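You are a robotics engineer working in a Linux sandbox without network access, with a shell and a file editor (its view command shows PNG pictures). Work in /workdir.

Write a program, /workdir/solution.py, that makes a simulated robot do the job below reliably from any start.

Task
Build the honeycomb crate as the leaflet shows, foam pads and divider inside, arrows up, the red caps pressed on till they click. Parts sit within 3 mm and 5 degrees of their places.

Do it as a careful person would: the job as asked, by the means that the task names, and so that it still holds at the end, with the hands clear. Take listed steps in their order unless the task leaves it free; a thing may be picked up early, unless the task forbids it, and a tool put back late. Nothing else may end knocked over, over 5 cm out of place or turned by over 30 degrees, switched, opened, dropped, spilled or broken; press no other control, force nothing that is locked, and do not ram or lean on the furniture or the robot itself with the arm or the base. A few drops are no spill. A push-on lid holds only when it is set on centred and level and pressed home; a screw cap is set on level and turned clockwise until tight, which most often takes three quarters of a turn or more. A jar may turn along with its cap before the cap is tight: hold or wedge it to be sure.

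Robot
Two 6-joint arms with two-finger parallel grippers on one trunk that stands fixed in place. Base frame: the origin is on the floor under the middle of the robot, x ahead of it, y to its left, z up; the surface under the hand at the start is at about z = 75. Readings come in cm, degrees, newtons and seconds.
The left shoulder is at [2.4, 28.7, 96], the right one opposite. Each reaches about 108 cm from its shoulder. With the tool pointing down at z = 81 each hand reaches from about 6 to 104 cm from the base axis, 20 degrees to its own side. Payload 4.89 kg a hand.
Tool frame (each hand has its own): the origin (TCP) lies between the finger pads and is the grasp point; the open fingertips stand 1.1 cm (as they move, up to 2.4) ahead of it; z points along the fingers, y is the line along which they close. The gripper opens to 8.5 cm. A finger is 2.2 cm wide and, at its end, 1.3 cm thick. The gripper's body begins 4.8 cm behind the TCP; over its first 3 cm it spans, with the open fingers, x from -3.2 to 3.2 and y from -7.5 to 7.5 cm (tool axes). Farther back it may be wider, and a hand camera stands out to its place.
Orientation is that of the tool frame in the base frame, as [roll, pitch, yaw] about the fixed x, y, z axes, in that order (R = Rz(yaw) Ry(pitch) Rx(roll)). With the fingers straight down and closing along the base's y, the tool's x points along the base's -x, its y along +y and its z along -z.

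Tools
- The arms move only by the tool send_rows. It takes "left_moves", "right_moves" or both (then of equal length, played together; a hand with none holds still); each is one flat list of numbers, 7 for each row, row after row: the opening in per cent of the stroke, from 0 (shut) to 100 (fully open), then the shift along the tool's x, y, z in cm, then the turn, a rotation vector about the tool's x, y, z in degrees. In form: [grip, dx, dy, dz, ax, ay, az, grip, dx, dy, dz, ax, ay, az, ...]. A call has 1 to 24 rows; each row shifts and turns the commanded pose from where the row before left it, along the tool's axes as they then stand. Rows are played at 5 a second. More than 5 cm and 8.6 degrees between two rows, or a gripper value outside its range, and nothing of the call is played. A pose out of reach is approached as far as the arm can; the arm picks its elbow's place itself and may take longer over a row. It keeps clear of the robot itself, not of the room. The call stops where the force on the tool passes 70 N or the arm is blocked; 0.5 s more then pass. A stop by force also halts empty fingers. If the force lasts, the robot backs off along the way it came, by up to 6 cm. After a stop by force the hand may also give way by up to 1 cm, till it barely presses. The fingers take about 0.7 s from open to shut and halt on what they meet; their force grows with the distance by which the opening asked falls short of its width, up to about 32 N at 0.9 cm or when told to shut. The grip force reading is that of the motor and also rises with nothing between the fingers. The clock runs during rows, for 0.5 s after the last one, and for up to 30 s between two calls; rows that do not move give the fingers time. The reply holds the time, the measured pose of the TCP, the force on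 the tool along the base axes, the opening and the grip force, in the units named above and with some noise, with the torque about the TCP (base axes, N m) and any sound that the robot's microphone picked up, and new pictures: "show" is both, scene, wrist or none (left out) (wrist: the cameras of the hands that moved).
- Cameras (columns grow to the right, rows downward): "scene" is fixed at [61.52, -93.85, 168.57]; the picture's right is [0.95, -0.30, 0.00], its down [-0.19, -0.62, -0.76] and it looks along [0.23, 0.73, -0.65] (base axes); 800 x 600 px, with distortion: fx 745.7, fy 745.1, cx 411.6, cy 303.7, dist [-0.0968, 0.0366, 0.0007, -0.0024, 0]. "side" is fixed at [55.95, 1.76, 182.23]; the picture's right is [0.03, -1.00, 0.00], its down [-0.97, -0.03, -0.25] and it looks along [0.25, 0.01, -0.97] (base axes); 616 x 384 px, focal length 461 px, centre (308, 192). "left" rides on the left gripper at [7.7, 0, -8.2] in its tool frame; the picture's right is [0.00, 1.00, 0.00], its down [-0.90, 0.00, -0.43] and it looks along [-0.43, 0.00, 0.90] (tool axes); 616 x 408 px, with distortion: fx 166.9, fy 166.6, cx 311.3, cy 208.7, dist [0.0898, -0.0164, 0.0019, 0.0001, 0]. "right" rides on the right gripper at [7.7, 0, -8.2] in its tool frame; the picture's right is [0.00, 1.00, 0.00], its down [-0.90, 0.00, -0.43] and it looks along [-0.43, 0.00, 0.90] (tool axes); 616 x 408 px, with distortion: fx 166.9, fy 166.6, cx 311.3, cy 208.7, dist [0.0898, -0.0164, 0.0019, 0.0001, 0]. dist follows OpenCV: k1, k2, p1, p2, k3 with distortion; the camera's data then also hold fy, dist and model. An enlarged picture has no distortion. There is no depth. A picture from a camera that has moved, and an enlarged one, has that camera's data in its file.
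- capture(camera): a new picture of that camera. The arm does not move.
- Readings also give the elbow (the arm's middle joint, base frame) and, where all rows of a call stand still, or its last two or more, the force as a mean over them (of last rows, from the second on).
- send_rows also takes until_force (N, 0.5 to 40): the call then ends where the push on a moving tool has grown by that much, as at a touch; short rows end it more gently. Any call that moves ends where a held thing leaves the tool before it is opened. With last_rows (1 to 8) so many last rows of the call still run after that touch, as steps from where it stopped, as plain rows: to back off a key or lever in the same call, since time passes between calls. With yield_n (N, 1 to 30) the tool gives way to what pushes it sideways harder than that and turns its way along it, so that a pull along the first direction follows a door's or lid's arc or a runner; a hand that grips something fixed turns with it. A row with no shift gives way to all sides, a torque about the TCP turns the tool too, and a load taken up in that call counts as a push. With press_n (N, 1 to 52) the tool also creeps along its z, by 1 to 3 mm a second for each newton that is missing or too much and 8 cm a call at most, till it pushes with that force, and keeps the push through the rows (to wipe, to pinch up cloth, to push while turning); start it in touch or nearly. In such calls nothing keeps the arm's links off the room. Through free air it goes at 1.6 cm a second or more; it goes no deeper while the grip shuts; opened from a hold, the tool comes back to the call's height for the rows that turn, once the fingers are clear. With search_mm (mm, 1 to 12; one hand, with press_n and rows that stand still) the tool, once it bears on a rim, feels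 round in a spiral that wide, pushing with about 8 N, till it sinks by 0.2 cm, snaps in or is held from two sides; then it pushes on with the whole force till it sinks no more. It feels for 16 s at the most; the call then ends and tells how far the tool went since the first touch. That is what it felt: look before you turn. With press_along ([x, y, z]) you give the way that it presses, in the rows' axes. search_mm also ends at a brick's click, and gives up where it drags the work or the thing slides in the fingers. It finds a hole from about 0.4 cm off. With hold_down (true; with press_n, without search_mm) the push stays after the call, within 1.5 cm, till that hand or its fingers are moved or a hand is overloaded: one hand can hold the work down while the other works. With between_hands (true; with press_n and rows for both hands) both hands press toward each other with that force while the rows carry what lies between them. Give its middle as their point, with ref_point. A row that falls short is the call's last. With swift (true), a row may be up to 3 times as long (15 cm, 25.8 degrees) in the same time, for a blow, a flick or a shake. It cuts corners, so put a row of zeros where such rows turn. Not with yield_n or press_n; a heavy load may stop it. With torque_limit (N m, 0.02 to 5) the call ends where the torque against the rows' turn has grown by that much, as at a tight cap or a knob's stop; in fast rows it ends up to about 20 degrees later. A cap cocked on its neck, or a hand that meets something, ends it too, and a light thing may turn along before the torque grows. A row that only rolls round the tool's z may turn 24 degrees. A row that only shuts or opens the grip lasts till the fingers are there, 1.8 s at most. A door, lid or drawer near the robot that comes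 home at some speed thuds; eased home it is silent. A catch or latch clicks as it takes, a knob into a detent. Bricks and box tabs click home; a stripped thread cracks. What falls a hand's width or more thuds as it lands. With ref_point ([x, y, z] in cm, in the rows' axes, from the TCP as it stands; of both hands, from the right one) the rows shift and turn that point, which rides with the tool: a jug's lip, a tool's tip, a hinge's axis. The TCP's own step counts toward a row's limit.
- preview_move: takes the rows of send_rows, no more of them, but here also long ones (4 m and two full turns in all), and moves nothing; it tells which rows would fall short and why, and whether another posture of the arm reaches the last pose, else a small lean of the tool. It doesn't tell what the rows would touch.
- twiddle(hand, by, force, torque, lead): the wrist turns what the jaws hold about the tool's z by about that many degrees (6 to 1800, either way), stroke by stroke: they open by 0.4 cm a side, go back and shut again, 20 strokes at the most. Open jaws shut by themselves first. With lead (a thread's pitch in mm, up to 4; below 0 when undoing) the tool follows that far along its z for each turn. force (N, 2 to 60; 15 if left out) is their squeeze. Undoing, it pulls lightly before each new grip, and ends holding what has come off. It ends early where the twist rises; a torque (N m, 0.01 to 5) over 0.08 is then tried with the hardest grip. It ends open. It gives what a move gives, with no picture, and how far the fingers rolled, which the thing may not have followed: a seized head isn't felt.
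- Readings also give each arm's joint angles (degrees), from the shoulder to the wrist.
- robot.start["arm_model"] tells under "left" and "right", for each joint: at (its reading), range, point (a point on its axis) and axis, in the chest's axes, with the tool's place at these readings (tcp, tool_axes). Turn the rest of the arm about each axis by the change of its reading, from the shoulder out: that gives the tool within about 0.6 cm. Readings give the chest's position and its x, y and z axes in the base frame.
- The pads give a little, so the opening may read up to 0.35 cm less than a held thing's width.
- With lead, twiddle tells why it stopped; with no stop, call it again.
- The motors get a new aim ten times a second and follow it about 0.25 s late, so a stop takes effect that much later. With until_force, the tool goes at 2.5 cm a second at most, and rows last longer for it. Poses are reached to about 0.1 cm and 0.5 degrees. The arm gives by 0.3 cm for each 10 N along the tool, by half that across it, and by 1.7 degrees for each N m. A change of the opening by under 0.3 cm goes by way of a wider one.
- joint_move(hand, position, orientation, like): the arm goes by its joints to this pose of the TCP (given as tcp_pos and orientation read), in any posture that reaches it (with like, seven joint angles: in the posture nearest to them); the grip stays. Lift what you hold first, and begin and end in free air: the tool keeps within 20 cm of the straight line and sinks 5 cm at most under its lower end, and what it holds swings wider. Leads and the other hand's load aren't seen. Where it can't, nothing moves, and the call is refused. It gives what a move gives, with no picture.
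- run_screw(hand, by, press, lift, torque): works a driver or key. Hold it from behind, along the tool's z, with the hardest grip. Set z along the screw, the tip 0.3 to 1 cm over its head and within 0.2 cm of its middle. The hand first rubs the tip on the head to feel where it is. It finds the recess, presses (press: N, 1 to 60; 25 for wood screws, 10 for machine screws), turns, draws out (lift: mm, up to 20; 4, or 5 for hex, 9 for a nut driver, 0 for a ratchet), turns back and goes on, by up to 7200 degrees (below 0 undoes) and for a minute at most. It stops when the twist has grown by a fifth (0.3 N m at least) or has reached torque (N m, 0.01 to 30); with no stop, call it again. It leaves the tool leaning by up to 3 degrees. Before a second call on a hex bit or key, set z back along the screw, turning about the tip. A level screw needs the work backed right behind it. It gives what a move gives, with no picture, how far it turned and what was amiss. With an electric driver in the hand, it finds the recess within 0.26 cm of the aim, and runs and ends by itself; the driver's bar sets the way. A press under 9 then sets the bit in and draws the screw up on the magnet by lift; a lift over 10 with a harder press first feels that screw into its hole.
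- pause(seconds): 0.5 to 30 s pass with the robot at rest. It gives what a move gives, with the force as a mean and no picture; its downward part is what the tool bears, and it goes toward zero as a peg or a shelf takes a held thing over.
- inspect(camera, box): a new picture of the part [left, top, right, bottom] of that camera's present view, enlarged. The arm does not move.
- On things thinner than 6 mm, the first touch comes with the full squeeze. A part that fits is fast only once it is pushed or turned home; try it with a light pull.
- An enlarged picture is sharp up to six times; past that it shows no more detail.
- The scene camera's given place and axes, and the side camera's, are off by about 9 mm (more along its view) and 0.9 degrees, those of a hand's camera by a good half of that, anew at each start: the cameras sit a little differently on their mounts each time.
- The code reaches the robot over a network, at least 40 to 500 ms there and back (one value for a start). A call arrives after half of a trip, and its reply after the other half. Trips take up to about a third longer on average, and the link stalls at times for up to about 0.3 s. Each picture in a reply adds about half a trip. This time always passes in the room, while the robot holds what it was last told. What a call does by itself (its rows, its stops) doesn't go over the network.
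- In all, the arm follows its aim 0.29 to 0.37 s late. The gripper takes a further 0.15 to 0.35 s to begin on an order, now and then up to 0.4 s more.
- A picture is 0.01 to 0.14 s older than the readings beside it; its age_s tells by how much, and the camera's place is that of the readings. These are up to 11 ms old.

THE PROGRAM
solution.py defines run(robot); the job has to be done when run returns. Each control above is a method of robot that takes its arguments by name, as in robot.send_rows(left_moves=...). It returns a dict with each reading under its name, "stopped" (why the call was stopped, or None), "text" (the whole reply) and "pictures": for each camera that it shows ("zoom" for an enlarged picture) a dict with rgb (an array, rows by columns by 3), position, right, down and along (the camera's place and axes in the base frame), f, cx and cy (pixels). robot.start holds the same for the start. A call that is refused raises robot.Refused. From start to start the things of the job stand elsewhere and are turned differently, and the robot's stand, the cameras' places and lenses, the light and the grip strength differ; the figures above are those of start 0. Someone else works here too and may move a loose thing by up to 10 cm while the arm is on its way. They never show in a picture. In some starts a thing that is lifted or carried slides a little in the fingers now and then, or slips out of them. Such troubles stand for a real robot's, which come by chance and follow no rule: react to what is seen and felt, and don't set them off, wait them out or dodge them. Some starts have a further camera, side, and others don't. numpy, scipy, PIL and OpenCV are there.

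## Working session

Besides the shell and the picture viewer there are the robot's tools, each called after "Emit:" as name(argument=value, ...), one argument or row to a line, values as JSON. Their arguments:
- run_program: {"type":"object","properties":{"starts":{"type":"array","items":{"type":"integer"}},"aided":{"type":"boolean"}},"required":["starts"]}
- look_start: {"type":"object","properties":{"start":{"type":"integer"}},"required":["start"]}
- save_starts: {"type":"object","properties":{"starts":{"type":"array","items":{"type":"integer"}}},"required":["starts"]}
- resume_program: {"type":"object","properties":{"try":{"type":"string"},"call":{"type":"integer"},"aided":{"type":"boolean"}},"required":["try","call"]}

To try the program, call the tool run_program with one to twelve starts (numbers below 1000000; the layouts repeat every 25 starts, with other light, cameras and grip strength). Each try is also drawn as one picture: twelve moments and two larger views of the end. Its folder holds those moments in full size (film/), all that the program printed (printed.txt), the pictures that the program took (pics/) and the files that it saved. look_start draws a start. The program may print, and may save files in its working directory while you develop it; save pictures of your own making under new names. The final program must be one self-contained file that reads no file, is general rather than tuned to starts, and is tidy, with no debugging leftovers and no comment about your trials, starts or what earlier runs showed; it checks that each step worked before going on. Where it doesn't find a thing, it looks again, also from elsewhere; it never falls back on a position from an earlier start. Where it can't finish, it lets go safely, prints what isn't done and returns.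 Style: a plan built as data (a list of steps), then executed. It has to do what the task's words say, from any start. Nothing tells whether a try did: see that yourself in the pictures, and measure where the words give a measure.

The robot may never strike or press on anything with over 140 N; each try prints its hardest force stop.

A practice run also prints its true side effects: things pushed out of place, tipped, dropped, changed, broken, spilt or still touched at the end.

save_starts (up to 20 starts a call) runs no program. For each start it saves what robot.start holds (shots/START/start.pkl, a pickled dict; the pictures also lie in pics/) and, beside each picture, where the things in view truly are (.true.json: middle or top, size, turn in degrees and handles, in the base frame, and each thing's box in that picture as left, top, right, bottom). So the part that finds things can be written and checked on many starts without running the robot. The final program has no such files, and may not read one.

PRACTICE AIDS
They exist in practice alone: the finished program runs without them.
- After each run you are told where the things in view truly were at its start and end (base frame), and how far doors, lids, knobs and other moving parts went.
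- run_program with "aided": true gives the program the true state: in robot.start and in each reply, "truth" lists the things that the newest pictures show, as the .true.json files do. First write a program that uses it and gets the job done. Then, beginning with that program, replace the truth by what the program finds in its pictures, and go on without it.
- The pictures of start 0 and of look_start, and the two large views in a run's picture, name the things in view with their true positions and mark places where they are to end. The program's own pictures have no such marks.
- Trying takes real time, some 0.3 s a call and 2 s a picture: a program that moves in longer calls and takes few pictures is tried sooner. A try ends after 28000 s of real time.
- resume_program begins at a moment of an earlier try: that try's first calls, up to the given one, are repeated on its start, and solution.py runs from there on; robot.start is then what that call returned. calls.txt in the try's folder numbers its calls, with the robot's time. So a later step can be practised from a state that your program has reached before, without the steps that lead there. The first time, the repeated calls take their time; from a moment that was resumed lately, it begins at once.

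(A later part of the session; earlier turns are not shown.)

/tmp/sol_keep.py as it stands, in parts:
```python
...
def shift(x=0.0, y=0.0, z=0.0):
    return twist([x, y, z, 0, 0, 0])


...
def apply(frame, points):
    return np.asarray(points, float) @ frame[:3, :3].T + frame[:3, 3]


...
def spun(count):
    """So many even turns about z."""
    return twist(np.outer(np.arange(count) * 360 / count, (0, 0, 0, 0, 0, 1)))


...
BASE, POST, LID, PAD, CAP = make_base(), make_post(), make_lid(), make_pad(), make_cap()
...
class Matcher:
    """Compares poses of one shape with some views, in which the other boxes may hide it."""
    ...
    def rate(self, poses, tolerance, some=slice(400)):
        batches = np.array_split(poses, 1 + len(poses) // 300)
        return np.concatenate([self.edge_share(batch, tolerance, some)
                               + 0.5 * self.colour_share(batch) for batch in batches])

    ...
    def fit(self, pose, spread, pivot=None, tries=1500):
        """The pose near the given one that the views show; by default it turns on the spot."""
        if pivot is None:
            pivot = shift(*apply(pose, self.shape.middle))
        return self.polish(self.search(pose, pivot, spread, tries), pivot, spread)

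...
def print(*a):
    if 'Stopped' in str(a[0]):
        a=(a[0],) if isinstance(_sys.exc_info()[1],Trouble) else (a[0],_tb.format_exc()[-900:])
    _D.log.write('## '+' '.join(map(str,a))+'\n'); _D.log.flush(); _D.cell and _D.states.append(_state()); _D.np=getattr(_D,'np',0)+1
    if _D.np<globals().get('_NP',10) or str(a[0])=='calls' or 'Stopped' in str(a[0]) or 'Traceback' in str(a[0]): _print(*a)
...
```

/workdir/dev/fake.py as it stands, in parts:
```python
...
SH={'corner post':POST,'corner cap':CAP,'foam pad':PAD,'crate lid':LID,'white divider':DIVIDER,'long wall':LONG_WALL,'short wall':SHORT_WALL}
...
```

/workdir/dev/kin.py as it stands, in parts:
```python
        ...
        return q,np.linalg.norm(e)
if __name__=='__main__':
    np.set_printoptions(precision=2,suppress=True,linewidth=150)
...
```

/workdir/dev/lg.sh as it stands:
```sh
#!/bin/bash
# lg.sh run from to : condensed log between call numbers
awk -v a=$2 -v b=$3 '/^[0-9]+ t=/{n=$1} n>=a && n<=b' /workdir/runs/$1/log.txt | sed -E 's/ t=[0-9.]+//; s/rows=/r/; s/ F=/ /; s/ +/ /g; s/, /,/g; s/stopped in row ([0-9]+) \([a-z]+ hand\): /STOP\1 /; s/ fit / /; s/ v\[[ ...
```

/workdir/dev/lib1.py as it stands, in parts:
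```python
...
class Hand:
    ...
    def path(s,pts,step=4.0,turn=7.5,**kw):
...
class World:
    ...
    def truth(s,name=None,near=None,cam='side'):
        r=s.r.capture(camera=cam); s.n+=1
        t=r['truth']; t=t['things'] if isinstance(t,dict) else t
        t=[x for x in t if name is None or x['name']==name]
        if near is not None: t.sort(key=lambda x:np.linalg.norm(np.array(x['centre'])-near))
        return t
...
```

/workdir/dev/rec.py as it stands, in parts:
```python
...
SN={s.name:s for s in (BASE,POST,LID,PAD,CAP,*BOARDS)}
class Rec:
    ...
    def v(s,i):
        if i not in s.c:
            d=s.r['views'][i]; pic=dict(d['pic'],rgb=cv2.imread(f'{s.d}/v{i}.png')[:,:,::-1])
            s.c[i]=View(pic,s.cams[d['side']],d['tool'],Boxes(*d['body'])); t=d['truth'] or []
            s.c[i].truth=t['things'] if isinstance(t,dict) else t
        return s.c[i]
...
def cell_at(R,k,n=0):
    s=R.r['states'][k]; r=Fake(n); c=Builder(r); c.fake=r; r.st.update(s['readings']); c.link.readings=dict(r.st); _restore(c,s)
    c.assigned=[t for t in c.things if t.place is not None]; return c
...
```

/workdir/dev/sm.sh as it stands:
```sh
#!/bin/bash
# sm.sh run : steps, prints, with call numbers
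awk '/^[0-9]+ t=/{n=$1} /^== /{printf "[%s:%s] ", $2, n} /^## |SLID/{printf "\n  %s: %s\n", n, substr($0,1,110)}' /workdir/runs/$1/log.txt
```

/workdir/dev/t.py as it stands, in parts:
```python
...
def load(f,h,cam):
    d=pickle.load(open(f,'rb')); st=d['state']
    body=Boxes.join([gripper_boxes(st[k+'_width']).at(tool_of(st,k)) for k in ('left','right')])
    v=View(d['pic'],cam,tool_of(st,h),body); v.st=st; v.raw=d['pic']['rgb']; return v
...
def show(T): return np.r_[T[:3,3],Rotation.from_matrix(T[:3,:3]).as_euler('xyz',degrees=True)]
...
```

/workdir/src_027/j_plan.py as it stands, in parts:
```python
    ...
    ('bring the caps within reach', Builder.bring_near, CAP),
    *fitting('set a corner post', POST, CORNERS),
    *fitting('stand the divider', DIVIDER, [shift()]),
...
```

```bash
cd /workdir; cat > /tmp/q5.py <<'E'
exec(open('/workdir/dev/rec.py').read())
import re
for run in ('028_start49','028_start52'):
    R=Rec(run); last=None
    for i,d in enumerate(R.r['views']):
        t=d['truth'] or []; t=t['things'] if isinstance(t,dict) else t
        for x in t:
            if x['name']=='corner post' and x['tilt']>20 and (last is None or np.abs(np.subtract(x['centre'],last)).max()>.15):
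                last=x['centre']; print(run,'v',i,'call',d['call'],x['centre'],x['yaw'],x['tilt'])
E
python3 /tmp/q5.py; dev/sm.sh 028_start49 | grep '##' | cut -c1-90 | uniq | head;  dev/sm.sh 028_start52 | grep '##' | cut -c1-90 | uniq | head
```

```text
028_start49 v 62 call 208 [86.8, -11.4, 76.3] -49.0 90
028_start52 v 65 call 210 [103.4, -21.0, 76.5] -56.0 90
028_start52 v 85 call 278 [102.2, -25.0, 76.5] -49.0 90
028_start52 v 96 call 309 [100.3, -28.6, 76.5] -60.0 90
028_start52 v 107 call 340 [102.4, -25.0, 76.5] -55.0 90
028_start52 v 118 call 372 [106.0, -26.9, 76.5] -56.0 90
028_start52 v 119 call 378 [107.9, -23.3, 76.5] -54.0 90
  204: ##   #204 right [78.02, -6.96, 98.38] [-0.1  0.1 -0.9]  ['heard: thud']
  206: ## DROP post row 11
  206: ## the post slipped out of the fingers; trying again
  272: ## the post is not where it was; trying again
  335: ## the post is not where it was; trying again
  363: ## the post is not where it was; trying again
  404: ## the post is not where it was; trying again
  448: ## no hand can get at the post; trying again
  448: ## Stopped: no hand can get at the post
  452: ## calls 452 pictures 154 cpu 120 clock 993.5 wall 745 threads 2
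  208: ##   #208 right [89.04, -10.05, 99.92] [ 0.6 -1.  -0.4] stopped in row 16 (right ha
  208: ## the post slipped out of the fingers; trying again
  277: ## the post is not where it was; trying again
  308: ## the post is not where it was; trying again
  339: ## the post is not where it was; trying again
  377: ## no hand can get at the post; trying again
  377: ## Stopped: no hand can get at the post
  380: ## calls 380 pictures 120 cpu 82 clock 838.6 wall 630 threads 2
```

```bash
cd /workdir; dev/lg.sh 028_start54 304 345 125 | grep -E '^##|hold| divider ' | head -24; cat > /tmp/q5.py <<'E'
exec(open('/workdir/dev/rec.py').read())
for run in ('028_start54','028_start55','028_start57','028_start50','028_start56','028_start58','028_start60'):
    R=Rec(run); seen={}
    for i,d in enumerate(R.r['views']):
        t=d['truth'] or []; t=t['things'] if isinstance(t,dict) else t
        for x in t:
            key=(x['name'],*np.round(np.array(x['centre'])/2))
            if ('wall' in x['name'] or 'div' in x['name']) and x['tilt']>6 and key not in seen:
                seen[key]=1; print(run[4:],'v',i,'#',d['call'],x['name'],x['centre'],x['yaw'],x['tilt'])
print(x)
E
python3 /tmp/q5.py
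```

```text
## DROP divider row 7
## the divider slipped out of the fingers; trying again
 fit174 divider [74.97 -7.77 88.21 -3.16 -3.42 93.56] e=0.47 c=0.63 err [ 3.66 11.47 12.14] tilt 4.7/29
 fit175 divider [74.45 3.16 80.72 -6.38 2.81 96.7 ] e=0.28 c=0.73 err [ 2.85 22.81 4.64] tilt 7.0/29
 fit176 discover divider [ 76.33 -24.41 85.96 -167.39 -0.54 89.38] e=0.81 c=0.90 err [ 4.31 -4.86 1.51] tilt 167.4/29
 fit177 discover divider [ 76.32 -24.67 85.96 -167.39 -0.54 89.38] e=0.81 c=0.90 err [ 4.29 -5.12 1.51] tilt 167.4/29
 fit178 discover divider [ 67.82 -19.44 75.79 0. 0. 90.07] e=0.62 c=0.71 err [-3.28 0.06 -0.26] tilt 0.0/29
 fit179 discover divider [ 67.82 -19.45 75.79 0. 0. 90.08] e=0.62 c=0.71 err [-3.28 0.05 -0.26] tilt 0.0/29
 fit180 divider [74.68 -7.63 88.3 6.79 -6.66 94.93] e=0.40 c=0.73 err [ 4.13 11.43 12.19] tilt 9.5/29
 fit181 divider [75.13 4.75 81.1 6.98 1.93 89.98] e=0.61 c=0.90 err [ 4.54 24.39 5.02] tilt 7.2/29
 fit182 discover divider [ 79.56 -24.87 85.65 -170.07 -1.07 90.25] e=0.82 c=0.96 err [ 7.73 -5.29 1.16] tilt 170.0/29
 fit183 discover divider [ 79.56 -26.04 85.63 -170.06 -1.06 90.21] e=0.84 c=0.96 err [ 7.73 -6.47 1.14] tilt 170.0/29
 fit184 discover divider [ 78.27 -25.48 75.79 0. 0. 97.24] e=0.69 c=0.93 err [ 7.17 -5.98 -0.26] tilt 0.0/29
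 fit185 discover divider [ 78.27 -25.47 75.79 0. 0. 97.25] e=0.69 c=0.93 err [ 7.17 -5.97 -0.26] tilt 0.0/29
 fit186 divider [73.94 -8.08 90.27 1.18 -0.64 89.2 ] e=0.41 c=0.71 err [ 2.93 11.37 14.21] tilt 1.3/29
 fit187 divider [74.64 4.93 79.53 -6.39 -0.65 90.86] e=0.49 c=0.70 err [ 3.07 24.37 3.46] tilt 6.4/29
 fit188 discover divider [ 79.55 -24.88 85.66 178.05 -0.48 -90.28] e=0.83 c=0.85 err [ 8.31 -5.42 1.11] tilt 178.0/29
 fit189 discover divider [ 79.56 -24.87 85.66 178.05 -0.49 -90.32] e=0.83 c=0.85 err [ 8.31 -5.41 1.11] tilt 178.0/29
 fit190 discover divider [ 68.43 -18.9 75.79 0. 0. 85.93] e=0.62 c=0.76 err [-2.67 0.6 -0.26] tilt 0.0/29
 fit191 discover divider [ 68.48 -21.33 75.79 0. 0. 86.64] e=0.58 c=0.76 err [-2.62 -1.83 -0.26] tilt 0.0/29
 fit192 divider [75.04 -8.48 88.62 -5.76 3.26 91.8 ] e=0.39 c=0.68 err [ 3.5 11.25 12.54] tilt 6.6/29
 fit193 divider [76.02 3.21 79.49 7.08 -1. 88.27] e=0.30 c=0.65 err [ 5.44 22.62 3.41] tilt 7.2/29
 fit194 discover divider [ 79.52 -24.95 85.79 -171.74 0.3 -90.22] e=0.80 c=0.78 err [ 9.03 -5.43 1.28] tilt 171.7/29
 fit195 discover divider [ 79.53 -23.96 85.8 -171.74 0.31 -90.25] e=0.75 c=0.80 err [ 9.04 -4.44 1.29] tilt 171.7/29
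start54 v 88 # 306 short wall [68.8, -24.5, 80.8] -90.0 12
start54 v 88 # 306 white divider [71.1, -19.5, 80.3] -90.0 29
start55 v 77 # 282 short wall [68.8, -24.5, 80.8] -90.0 12
start55 v 77 # 282 white divider [71.1, -19.2, 80.3] -90.0 29
start57 v 95 # 344 white divider [76.1, -13.2, 83.3] -93.0 26
start57 v 95 # 344 long wall [77.3, -24.5, 80.8] -90.0 13
start50 v 120 # 404 long wall [83.3, 3.1, 82.3] -141.0 69
start50 v 131 # 438 short wall [68.7, -24.5, 80.8] -90.0 13
start50 v 131 # 438 long wall [72.9, -24.6, 79.9] -90.0 50
start56 v 137 # 478 short wall [77.9, 3.1, 89.9] -39.0 83
start56 v 150 # 525 short wall [76.1, 3.0, 89.6] -46.0 82
start56 v 169 # 585 short wall [76.0, 2.9, 89.5] -47.0 82
start58 v 103 # 428 short wall [74.5, -19.6, 77.5] -96.0 90
start60 v 101 # 398 long wall [73.3, -16.6, 83.1] -92.0 16
{'name': 'corner cap', 'centre': [67.9, -6.4, 92.7], 'size': [2.8, 2.8, 1.8], 'yaw': -5.0, 'tilt': 0, 'foot_top_z': [91.8, 93.6]}
```

```bash
cd /workdir; cat > dev/cases.py <<'E'
# drop cases: the cell's belief at a slip, the views after it, and the true poses
exec(open('/workdir/dev/rec.py').read())
import re,os
def things_of(d):
    t=d['truth'] or []; return t['things'] if isinstance(t,dict) else t
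def true_pose(shape,x,views):
    R=Rotation.from_euler('zyx',[[x['yaw'],p,r] for p in range(-88,89,2) for r in range(-180,180,2)],degrees=True) if 0 else Rotation.from_euler('xyz',[[r,p,x['yaw']] for p in range(-90,91,2) for r in range(-180,180,2)],degrees=True)
    M=R.as_matrix(); M=M[np.abs(np.degrees(np.arccos(M[:,2,2].clip(-1,1)))-x['tilt'])<1.5]
    P=np.tile(np.eye(4),(len(M),1,1)); P[:,:3,:3]=M; P[:,:3,3]=x['centre']; P=P@shift(*-centre_of(shape))
    if shape is POST: P=(P[:,None]@shift(*shape.middle)@spun(4)@shift(*-shape.middle)).reshape(-1,4,4)
    m=Matcher(shape,views); p=P[np.argmax(m.rate(P,0.2))]
    return m.fit(p,(.2,.2,.2,2,2,2),tries=500)
def centre_of(shape): return shape.middle
def collect(run):
    R=Rec(run); out=[]; n=0; calls=[]
    for l in open(R.d+'/log.txt'):
        m=re.match(r'(\d+) t=',l)
        if m: n=int(m[1])
        if l.startswith('## the') and 'slipped' in l: calls.append((n,l[7:l.index(' slipped')]))
    for n,name in calls:
        k=[k for k,s in enumerate(R.r['states']) if s['call']==n][0]; st=R.r['states'][k]
        ids=[i for i,d in enumerate(R.r['views']) if d['call']>n][:4]; truth=[]
        for i in ids:
            for x in things_of(R.r['views'][i]):
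                if not any(x['name']==u['name'] and np.linalg.norm(np.subtract(x['centre'],u['centre']))<.5 for u in truth): truth.append(x)
        poses={}; left=list(truth)
        for j,(nm,p,h,s) in sorted(enumerate(st['things']),key=lambda a:a[1][3]=='lost'):
            c=apply(p,SN[nm].middle); xs=[x for x in left if SH[x['name']] is SN[nm]]
            if not xs: continue
            x=min(xs,key=lambda x:np.linalg.norm(c-x['centre'])); d=np.linalg.norm(c-x['centre'])
            if s!='lost' and d>2.5: continue
            left.remove(x)
            if s=='lost' or d>.45: f=true_pose(SN[nm],x,[R.v(i) for i in ids]); poses[j]=f.pose; print(run[4:],n,nm,s,show(f.pose).round(1),round(f.edges,2))
        out.append(dict(run=run,k=k,call=n,name=name,views=ids,poses=poses))
    return out
def cases(): return pickle.load(open('/workdir/dev/cases.pkl','rb')) if os.path.exists('/workdir/dev/cases.pkl') else []
def case_cell(c,true=True):
    R=Rec(c['run']); cell=cell_at(R,c['k'],int(c['run'].split('start')[1])%25); lost=[t for t in cell.things if t.state=='lost'][-1]
    if true:
        for j,p in c['poses'].items(): cell.things[j].pose=p; cell.things[j].state='loose' if cell.things[j].state=='lost' else cell.things[j].state
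    return R,cell,lost
if __name__=='__main__' and len(sys.argv)>1 and sys.argv[0].endswith('cases.py'):
    old=[c for c in cases() if c['run'] not in sys.argv[1:]]
    pickle.dump(old+[c for r in sys.argv[1:] for c in collect(r)],open('/workdir/dev/cases.pkl','wb'))
E
time python3 dev/cases.py 027_start48 028_start49 028_start50 028_start52 028_start54 028_start55 028_start56 028_start57 028_start58 028_start60 2>&1 | grep -v -i gimbal | cut -c1-120
```

```text
start48 94 pad lost [ 71.9   4.2  80.2   5.4  -0.3 -90.2] 0.98
start48 169 cap lost [91.3  8.1 75.   1.   0.7 -1.5] 0.96
start49 206 post loose [ 90.  -15.5  76.2  17.9   0.1 -90.5] 0.87
start49 206 post lost [ 82.  -15.6  77.2 -90.8  46.7 -49.6] 0.81
start50 289 divider lost [ 73.1 -24.4  75.9   0.1  -0.3 -90.3] 0.84
start50 401 long wall lost [  85.2   -1.1   80.6   64.5  -34.  -140.9] 0.96
start50 436 short wall loose [ 68.  -25.5  75.2  -5.5 -12.6 -88.9] 0.64
start50 436 long wall lost [ 76.7 -24.6  76.8  50.5  -0.2 -90. ] 0.94
start54 304 short wall loose [ 69.8 -24.   75.8  11.9   2.7 -89.4] 0.66
start54 304 divider lost [ 73.2 -19.6  76.6  29.7  -0.  -90.1] 0.88
start54 491 short wall loose [ 69.7 -24.5  75.7  11.9  -0.1 -90. ] 0.62
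start54 491 long wall lost [ 76.2 -23.7  75.7   0.4  -0.3 -90. ] 0.9
start54 598 short wall built [ 68.3 -25.5  75.9  -5.8 -12.2 -90. ] 0.0
start54 598 lid lost [ 75.3  38.   74.8   0.   -0.  -92.8] 0.99
start55 280 short wall loose [ 69.6 -24.4  75.8  11.9   0.7 -91.3] 0.67
start55 280 divider lost [ 73.2 -19.2  76.7  30.1   0.  -90.1] 0.85
start56 363 long wall lost [ 82.3   4.1  80.2  -0.2   0.9 -89.6] 0.91
start56 398 long wall lost [ 76.3 -24.4  75.8   1.   -0.2 -90.6] 0.95
start56 475 short wall lost [ 74.8  -0.7  89.3 -83.1  -9.  -38.7] 0.95
start56 545 short wall built [ 72.6  -0.5  88.9 -81.3  -9.1 -45.9] 0.88
start56 545 lid lost [ 74.4  33.   75.    0.1  -0.2 -87.2] 0.98
start57 341 long wall loose [ 76.  -24.3  76.  -14.4   1.9 -90.3] 0.51
start57 341 divider lost [ 74.6 -12.1  79.5 -22.3  14.9 -93.2] 0.97
start58 426 short wall lost [ 69.5 -19.1  77.4 -89.6   0.2 -96.4] 0.95
start60 331 long wall lost [ 79.5 -24.7  75.6  -0.4   0.1 -90.2] 0.94
start60 396 long wall lost [ 73.3 -15.2  78.3  -0.4  16.  -92.6] 0.97
start60 473 short wall lost [ 69.6 -22.6  75.6  -0.4   0.1 -90.2] 0.9
real	0m11.985s
user	0m11.152s
sys	0m0.738s
```

```bash
cd /workdir; wc -l src/*.py; cat src/a_geometry.py src/b_parts.py
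```

```text
   169 src/a_geometry.py
   226 src/b_parts.py
   374 src/c_vision.py
   193 src/d_hands.py
    97 src/e_grips.py
   440 src/f_cell.py
   117 src/g_choice.py
   242 src/h_handler.py
   256 src/i_builder.py
    47 src/j_plan.py
  2161 total
"""Builds the honeycomb crate: pads, posts, divider, walls, lid and caps, in the leaflet's order.

The parts are found by fitting their drawn shapes to the pictures of the hand cameras, which are
first calibrated on the crate's base. Lengths are in cm, angles in degrees, forces in N.
"""
import itertools
import math
import os
from dataclasses import dataclass, field
from functools import cached_property

os.environ.setdefault('OPENBLAS_NUM_THREADS', '1')

import cv2
import numpy as np
from scipy.ndimage import gaussian_filter1d
from scipy.optimize import least_squares
from scipy.spatial import ConvexHull
from scipy.spatial.transform import Rotation

RANDOM = np.random.default_rng(0)
UP = np.array([0.0, 0.0, 1.0])
SIGNS = list(itertools.product((1, -1), repeat=2))


class Trouble(Exception):
    """Something did not go as planned: the message says what, and the weight how gravely."""

    def __init__(self, message, weight=1):
        super().__init__(message)
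        self.weight = weight


# ---------------------------------------------------------------- frames and boxes

def twist(steps):
    """Frames from rows of a shift and a rotation vector."""
    steps = np.asarray(steps, float)
    out = np.tile(np.eye(4), steps.shape[:-1] + (1, 1))
    out[..., :3, 3] = steps[..., :3]
    turns = Rotation.from_rotvec(steps[..., 3:].reshape(-1, 3), degrees=True)
    out[..., :3, :3] = turns.as_matrix().reshape(out[..., :3, :3].shape)
    return out


def shift(x=0.0, y=0.0, z=0.0):
    return twist([x, y, z, 0, 0, 0])


def turn(x=0.0, y=0.0, z=0.0):
    return twist([0, 0, 0, x, y, z])


def inv(frames):
    return np.linalg.inv(frames)


def apply(frame, points):
    return np.asarray(points, float) @ frame[:3, :3].T + frame[:3, 3]


def rotation_vector(frame):
    return Rotation.from_matrix(frame[:3, :3]).as_rotvec(degrees=True)


def difference(a, b):
    """How far, and by what angle, two frames differ."""
    return np.linalg.norm(a[:3, 3] - b[:3, 3]), np.linalg.norm(rotation_vector(inv(a) @ b))


def between(a, b, step, angle):
    """Evenly spaced frames after a, up to and including b."""
    length, swing = difference(a, b)
    count = max(1, math.ceil(max(length / step, swing / angle)))
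    share = np.arange(1, count + 1)[:, None] / count
    out = a @ twist(share * np.r_[0, 0, 0, rotation_vector(inv(a) @ b)])
    out[:, :3, 3] = a[:3, 3] + share * (b[:3, 3] - a[:3, 3])
    return out


def midway(a, b):
    out = a @ turn(*rotation_vector(inv(a) @ b) / 2)
    out[:3, 3] = (a[:3, 3] + b[:3, 3]) / 2
    return out


def lifted(heights):
    return twist(np.outer(heights, (0, 0, 1, 0, 0, 0)))


def spun(count):
    """So many even turns about z."""
    return twist(np.outer(np.arange(count) * 360 / count, (0, 0, 0, 0, 0, 1)))


def unit(vectors):
    return vectors / np.maximum(np.linalg.norm(vectors, axis=-1, keepdims=True), 1e-9)


def tilt_of(frame):
    return math.degrees(math.acos(np.clip(frame[2, 2], -1, 1)))


def heading(vector):
    return math.degrees(math.atan2(vector[1], vector[0]))


def leaning(azimuth, tilt):
    """The tool pointing down and leaning toward azimuth, with its camera on the low side."""
    return turn(z=azimuth) @ turn(y=180 - tilt)


@dataclass
class Boxes:
    """Oriented boxes: their frames and half sizes."""
    frames: np.ndarray
    half: np.ndarray

    @staticmethod
    def spanning(*spans):
        """Boxes along the axes, each given as x0, x1, y0, y1, z0, z1."""
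        spans = np.array(spans, float).reshape(-1, 3, 2)
        middles = np.c_[spans.mean(2), np.zeros((len(spans), 3))]
        return Boxes(twist(middles), np.abs(spans[..., 1] - spans[..., 0]) / 2)

    @staticmethod
    def join(groups):
        return Boxes(np.concatenate([group.frames for group in groups], -3),
                     np.concatenate([group.half for group in groups]))

    def at(self, poses):
        return Boxes(poses[..., None, :, :] @ self.frames, self.half)

    def corners(self):
        signs = np.array(list(itertools.product((1, -1), repeat=3)))
        local = self.half[:, None] * signs
        return (local @ self.frames[:, :3, :3].swapaxes(1, 2) + self.frames[:, None, :3, 3])

    def gaps(self, other, far=5.0):
        """For each pose of these boxes, a lower bound of their distance from the others."""
        frames = self.frames.reshape(-1, len(self.half), 4, 4)
        extent = np.einsum('pbij,bj->pbi', np.abs(frames[..., :3, :3]), self.half)
        other_extent = np.einsum('bij,bj->bi', np.abs(other.frames[:, :3, :3]), other.half)
        apart = np.abs(frames[:, :, None, :3, 3] - other.frames[:, :3, 3])
        pose, i, j = np.nonzero((apart - extent[:, :, None] - other_extent).max(-1) < far)
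        a, b = frames[pose, i], other.frames[j]
        axes_a, axes_b = a[:, :3, :3].swapaxes(1, 2), b[:, :3, :3].swapaxes(1, 2)
        crossed = np.cross(axes_a[:, :, None], axes_b[:, None]).reshape(-1, 9, 3)
        axes = np.concatenate([axes_a, axes_b, unit(crossed)], 1)
        gap = np.abs(axes @ (b[:, :3, 3:] - a[:, :3, 3:]))
        gap -= np.abs(axes @ a[:, :3, :3]) @ self.half[i][..., None]
        gap -= np.abs(axes @ b[:, :3, :3]) @ other.half[j][..., None]
        gap[np.linalg.norm(axes, axis=2) < 0.5] = -np.inf
        out = np.full(len(frames), far)
        np.minimum.at(out, pose, gap.max((1, 2), initial=-np.inf))
        return out

    def first_hits(self, eye, rays, grow=0.0):
        """In how many of its own lengths each ray from the eye meets a box."""
        nearest = np.full(len(rays), np.inf)
        for frame, half in zip(self.frames, self.half + grow):
            start = (eye - frame[:3, 3]) @ frame[:3, :3]
            along = frame[:3, :3].T @ rays.T + 1e-12
            one, two = (-half - start)[:, None] / along, (half - start)[:, None] / along
            enter, leave = np.minimum(one, two).max(0), np.maximum(one, two).min(0)
            nearest = np.where((0 < enter) & (enter < leave), np.minimum(nearest, enter), nearest)
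        return nearest


# ---------------------------------------------------------------- the kit

DECK_HEIGHT = 5.3           # top of the base above the bench
HOLDER_HEIGHT = 0.8         # the rack's and the post holder's floor above the bench
PEG_X, PEG_Y = 10.5, 7.2    # the pegs, from the middle of the base
PEG_HEIGHT = 2.4
RAIL_HEIGHT = 1.6
WALL_HEIGHT = 9.95
PIN_TOP = 12.7
LID_THICKNESS = 1.5
PAD_OFFSET = 3.7


def block(x0, x1, y0, y1, z0, z1):
    return list(itertools.product((x0, x1), (y0, y1), (z0, z1)))


def barrel(*rings, sides=24):
    """A round body from rings of radius and height."""
    angles = np.arange(sides) * 2 * math.pi / sides
    return [(r * math.cos(a), r * math.sin(a), z) for r, z in rings for a in angles]


def outline(corners, normal):
    """The lines of a figure that is drawn on a face."""
    return [(a, b, normal) for a, b in zip(corners, corners[1:] + corners[:1])]


def square(x, y, half, z):
    return [(x + i * half, y + j * half, z) for i, j in ((1, 1), (-1, 1), (-1, -1), (1, -1))]


class Shape:
    """A kind of part: points on its edges and faces to see it by, and boxes to keep clear of."""

    def __init__(self, name, colour, bodies, solids, spacing, lines=(), turns=2):
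        self.name, self.colour, self.turns = name, colour, turns
        self.solids, self.core = Boxes.spanning(*solids), Boxes.spanning(solids[0])
        self.hulls = [ConvexHull(np.array(body, float)) for body in bodies]
        self.vertices = np.concatenate([hull.points for hull in self.hulls])
        low, high = self.vertices.min(0), self.vertices.max(0)
        self.middle, self.size = (low + high) / 2, high - low
        self.radius = np.linalg.norm(self.size) / 2
        edges = [edge for hull in self.hulls for edge in self.edges_of(hull)]
        edges += [(np.array(a), np.array(b), normal, normal, True) for a, b, normal in lines]
        samples = []
        for a, b, left, right, sharp in edges:
            count = max(1, round(np.linalg.norm(b - a) / spacing))
            samples += [np.r_[a + (b - a) * (i + 0.5) / count, unit(b - a), left, right, sharp]
                        for i in range(count)]
        samples = RANDOM.permutation(samples)
        self.points, self.along, self.left, self.right = np.split(samples[:, :12], 4, axis=1)
        self.sharp, self.drawn = samples[:, 12] > 0, (self.left == self.right).all(1)
        self.coats = [self.coat(colour, 56)]
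        self.halo = None        # points around a bright part, where the pictures are darker
        self.marks = None       # dark and light points, and their normals, that tell up from down
        self.proof = 0.78, 0.5  # the shares of edges and colour by which it is surely known

    @staticmethod
    def edges_of(hull):
        for face, neighbours in enumerate(hull.neighbors):
            for other in neighbours[neighbours > face]:
                left, right = hull.equations[[face, other], :3]
                if left @ right < 0.9999:
                    a, b = hull.points[np.intersect1d(*hull.simplices[[face, other]])]
                    yield a, b, left, right, left @ right < 0.4

    def coat(self, colour, count, weight=lambda at, normal: 1):
        """A colour, with points on the faces that have it, and their normals."""
        corners = np.concatenate([hull.points[hull.simplices] for hull in self.hulls])
        normals = np.concatenate([hull.equations[:, :3] for hull in self.hulls])
        sides = corners[:, 1:] - corners[:, :1]
        area = np.linalg.norm(np.cross(sides[:, 0], sides[:, 1]), axis=1)
        area *= weight(corners.mean(1), normals)
        faces = np.searchsorted(area.cumsum(), (np.arange(count) + 0.5) / count * area.sum())
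        points = np.einsum('nk,nkj->nj', RANDOM.dirichlet((1, 1, 1), count), corners[faces])
        return colour, points, normals[faces]

    def alike(self, pose):
        """The pose and those that look the same."""
        return pose @ spun(self.turns)

    def tipped(self, pose, x=0, y=0):
        """The pose turned about the part's middle."""
        return pose @ shift(*self.middle) @ turn(x, y) @ shift(*-self.middle)

    def upright(self, pose):
        return self.tipped(pose, 180) if pose[2, 2] < 0 else pose

    def sits(self, pose, goal):
        """Whether the part is as low and as level at the pose as at the goal."""
        height = apply(pose, self.middle)[2] - apply(goal, self.middle)[2]
        return height < 0.35 and tilt_of(inv(goal) @ pose) < max(4, 25 / self.radius)

    def distances(self, poses, pose):
        """How far the part's corners are, at each of the poses, from where they are at one."""
        corners = np.c_[self.solids.corners()[0], np.ones(8)].T
        return np.min([np.linalg.norm((poses - same)[:, :3] @ corners, axis=1).max(1)
                       for same in self.alike(pose)], axis=0)

    def hides(self, eye, points):
        """Which of its own points the shape hides from an eye given in its own frame."""
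        hidden = np.zeros(len(points), bool)
        for hull in self.hulls:
            normals, offsets = hull.equations[:, :3], hull.equations[:, 3] + 0.02
            rate = (points - eye) @ normals.T + 1e-12
            cross = -(normals @ eye + offsets) / rate
            enter = np.where(rate < 0, cross, 0).max(1)
            hidden |= enter < np.where(rate > 0, cross, 1).min(1).clip(max=1)
        return hidden


def make_base():
    pegs = [(x * PEG_X - 0.54, x * PEG_X + 0.54, y * PEG_Y - 0.54, y * PEG_Y + 0.54, 0, 2.0)
            for x, y in SIGNS]
    rails = [(-7, 7, 0.57 * side, 0.86 * side, 0, RAIL_HEIGHT) for side in (1, -1)]
    bodies = [block(-12.5, 12.5, -9.2, 9.2, -0.02, 0)]
    bodies += [block(*rail[:5], 1.25) + block(-7, 7, 0.94 * rail[3], *rail[3:]) for rail in rails]
    bodies += [block(*peg) + square(x * PEG_X, y * PEG_Y, 0.32, PEG_HEIGHT)
               for peg, (x, y) in zip(pegs, SIGNS)]
    solids = [(-12.5, 12.5, -9.2, 9.2, -DECK_HEIGHT, 0), (-14, 14, -10.7, 10.7, -DECK_HEIGHT, -3)]
    solids += rails + [peg[:5] + (PEG_HEIGHT,) for peg in pegs]
    shape = Shape('base', 'card', bodies, solids, 0.6)
    shape.coats = [shape.coat('card', 32, lambda at, normal: (at[:, 2] < 0.1) * normal[:, 2] > 0)]
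    return shape


def make_post():
    """Its channels open toward +x and +y."""
    core = (-1, 1, -1, 1, 0, WALL_HEIGHT)
    bodies = [block(*core), barrel((0.5, WALL_HEIGHT), (0.5, 12.2), (0.28, PIN_TOP), sides=16)]
    for side in (1, -1):
        section = [(0.6, 0), (0.85, 0), (0.85, WALL_HEIGHT), (0.78, WALL_HEIGHT), (0.6, 9.35)]
        flange = [(out, side * across, z) for out in (1, 2.1) for across, z in section]
        bodies += [flange, [(y, x, z) for x, y, z in flange]]
    solids = [core, (-0.5, 0.5, -0.5, 0.5, WALL_HEIGHT, PIN_TOP),
              (1, 2.1, -0.85, 0.85, 0, WALL_HEIGHT), (-0.85, 0.85, 1, 2.1, 0, WALL_HEIGHT)]
    return Shape('post', 'blue', bodies, solids, 0.6, turns=1)


def make_board(name, colour, length, height, lines=()):
    span = (-length / 2, length / 2, -0.5, 0.5, 0, height)
    shape = Shape(name, 'card', [block(*span)], [span], 0.5, lines)
    shape.coats = [shape.coat(colour, 28, lambda at, normal: np.abs(normal[:, 1])),
                   shape.coat('card', 28, lambda at, normal: 1 - np.abs(normal[:, 1]))]
    shape.proof = 0.82, 0.5
    return shape


def make_wall(name, length):
    """A board with two arrows over a bar printed on both faces."""
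    half = [(0.28, 3.7), (0.28, 6.35), (0.88, 6.35)]
    arrow = [*half, (0, 8.15), *[(-x, z) for x, z in half[::-1]]]
    figures = [[(x + aside, z) for x, z in arrow] for aside in (1.1, -1.1)]
    figures += [[(2.08, 2.8), (2.08, 3.33), (-2.08, 3.33), (-2.08, 2.8)]]
    lines = [line for figure in figures for side in (1, -1)
             for line in outline([(x, 0.5 * side, z) for x, z in figure], (0, side, 0))]
    shape = make_board(name, 'card', length, WALL_HEIGHT, lines)
    ink = np.array([(x, y, z) for y in (0.5, -0.5) for x, z in
                    ((1.1, 7.45), (-1.1, 7.45), (0, 3.06), (1.85, 3.06), (-1.85, 3.06))])
    shape.marks = ink, ink * (1, 1, -1) + WALL_HEIGHT * UP, ink * (0, 2, 0)
    return shape


def make_lid():
    plate = (-12.5, 12.5, -9.2, 9.2, 0, LID_THICKNESS)
    handle = (-6, 6, -2, 2, LID_THICKNESS, 4.5)
    holes = [line for x, y in SIGNS
             for line in outline(square(x * PEG_X, y * PEG_Y, 0.62, LID_THICKNESS), UP)]
    return Shape('lid', 'card', [block(*plate), block(*handle)], [plate, handle], 0.6, holes)


def make_pad():
    plan = [(6.83, 2.4), (7.69, 2.12), (7.98, 1.25)]
    rings = [(0.1, 0.0), (0.0, 0.4), (0.0, 1.6), (0.09, 1.95)]
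    body = [(i * (x - inset), j * (y - inset), z)
            for x, y in plan for inset, z in rings for i, j in SIGNS]
    shape = Shape('pad', 'pale', [body], [(-8, 8, -2.4, 2.4, 0, 2)], 0.4)
    shape.coats = [shape.coat('pale', 24, lambda at, normal: np.abs(normal[:, 2]))]
    shape.halo = np.array([(x, y, 1) for x in range(-7, 8, 2) for y in (3.8, -3.8)]
                          + [(x, y, 1) for x in (9.4, -9.4) for y in (-1.5, 0, 1.5)])
    shape.sharp[:], shape.proof = False, (0.62, 0.85)
    return shape


def make_cap():
    body = barrel((1.39, 0), (1.39, 1.73), (1.2, 1.8))
    hole = outline(barrel((0.58, 0), sides=12), -UP)
    shape = Shape('cap', 'red', [body], [(-1.3, 1.3, -1.3, 1.3, 0, 1.8)], 0.25, hole, turns=24)
    shape.core = Boxes.spanning((-0.98, 0.98, -0.98, 0.98, 0, 1.8))
    ring = np.array(barrel((1, 0), sides=6))
    shape.marks = 0.25 * ring, ring, np.tile(-UP, (6, 1))
    return shape


BASE, POST, LID, PAD, CAP = make_base(), make_post(), make_lid(), make_pad(), make_cap()
DIVIDER = make_board('divider', 'pale', 19.6, 8.5)
LONG_WALL, SHORT_WALL = make_wall('long wall', 18.9), make_wall('short wall', 12.3)
BOARDS = (DIVIDER, LONG_WALL, SHORT_WALL)


# ---------------------------------------------------------------- the robot's body

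CAMERA = shift(7.7, 0, -8.2) @ turn(y=-25.47) @ turn(z=90)


def fingertip(opening):
    """How far the fingertips stand ahead of the TCP."""
    return math.sqrt(5.7 ** 2 - (opening / 2 - 0.6) ** 2) - 3.3


def gripper_boxes(opening):
    face, tip = opening / 2, fingertip(opening)
    swing = math.degrees(math.asin((face - 0.6) / 5.7))
    finger = Boxes.join([
        Boxes.spanning((-1.1, 1.1, face, face + 0.72, tip - 3.75, tip),
                       (-0.9, 0.9, face, face + 1.3, tip - 3.75, tip - 0.9),
                       (-1.4, 1.4, face, face + 3.1, tip - 5.0, tip - 3.35),
                       (-1.4, 1.4, 4.3, 7.5, -9, -3.4)),
        Boxes.spanning((-1.8, 1.8, -0.5, 0.6, 0, 6)).at(shift(0, 1.32, -7.2) @ turn(x=-swing))])
    body = Boxes.spanning((-2, 2, -3.4, 3.4, -5.9, -4.8), (-3.2, 3.2, -4.3, 4.3, -8, -5.9),
                          (-3.7, 3.7, -3.7, 3.7, -29, -8), (-5.6, 0, -2, 2, -12.3, -8.1))
    housing = Boxes.spanning((-2.3, 2.3, -1.3, 1.3, -3.2, -0.2)).at(CAMERA)
    return Boxes.join([finger, finger.at(turn(z=180)), body, housing])
```

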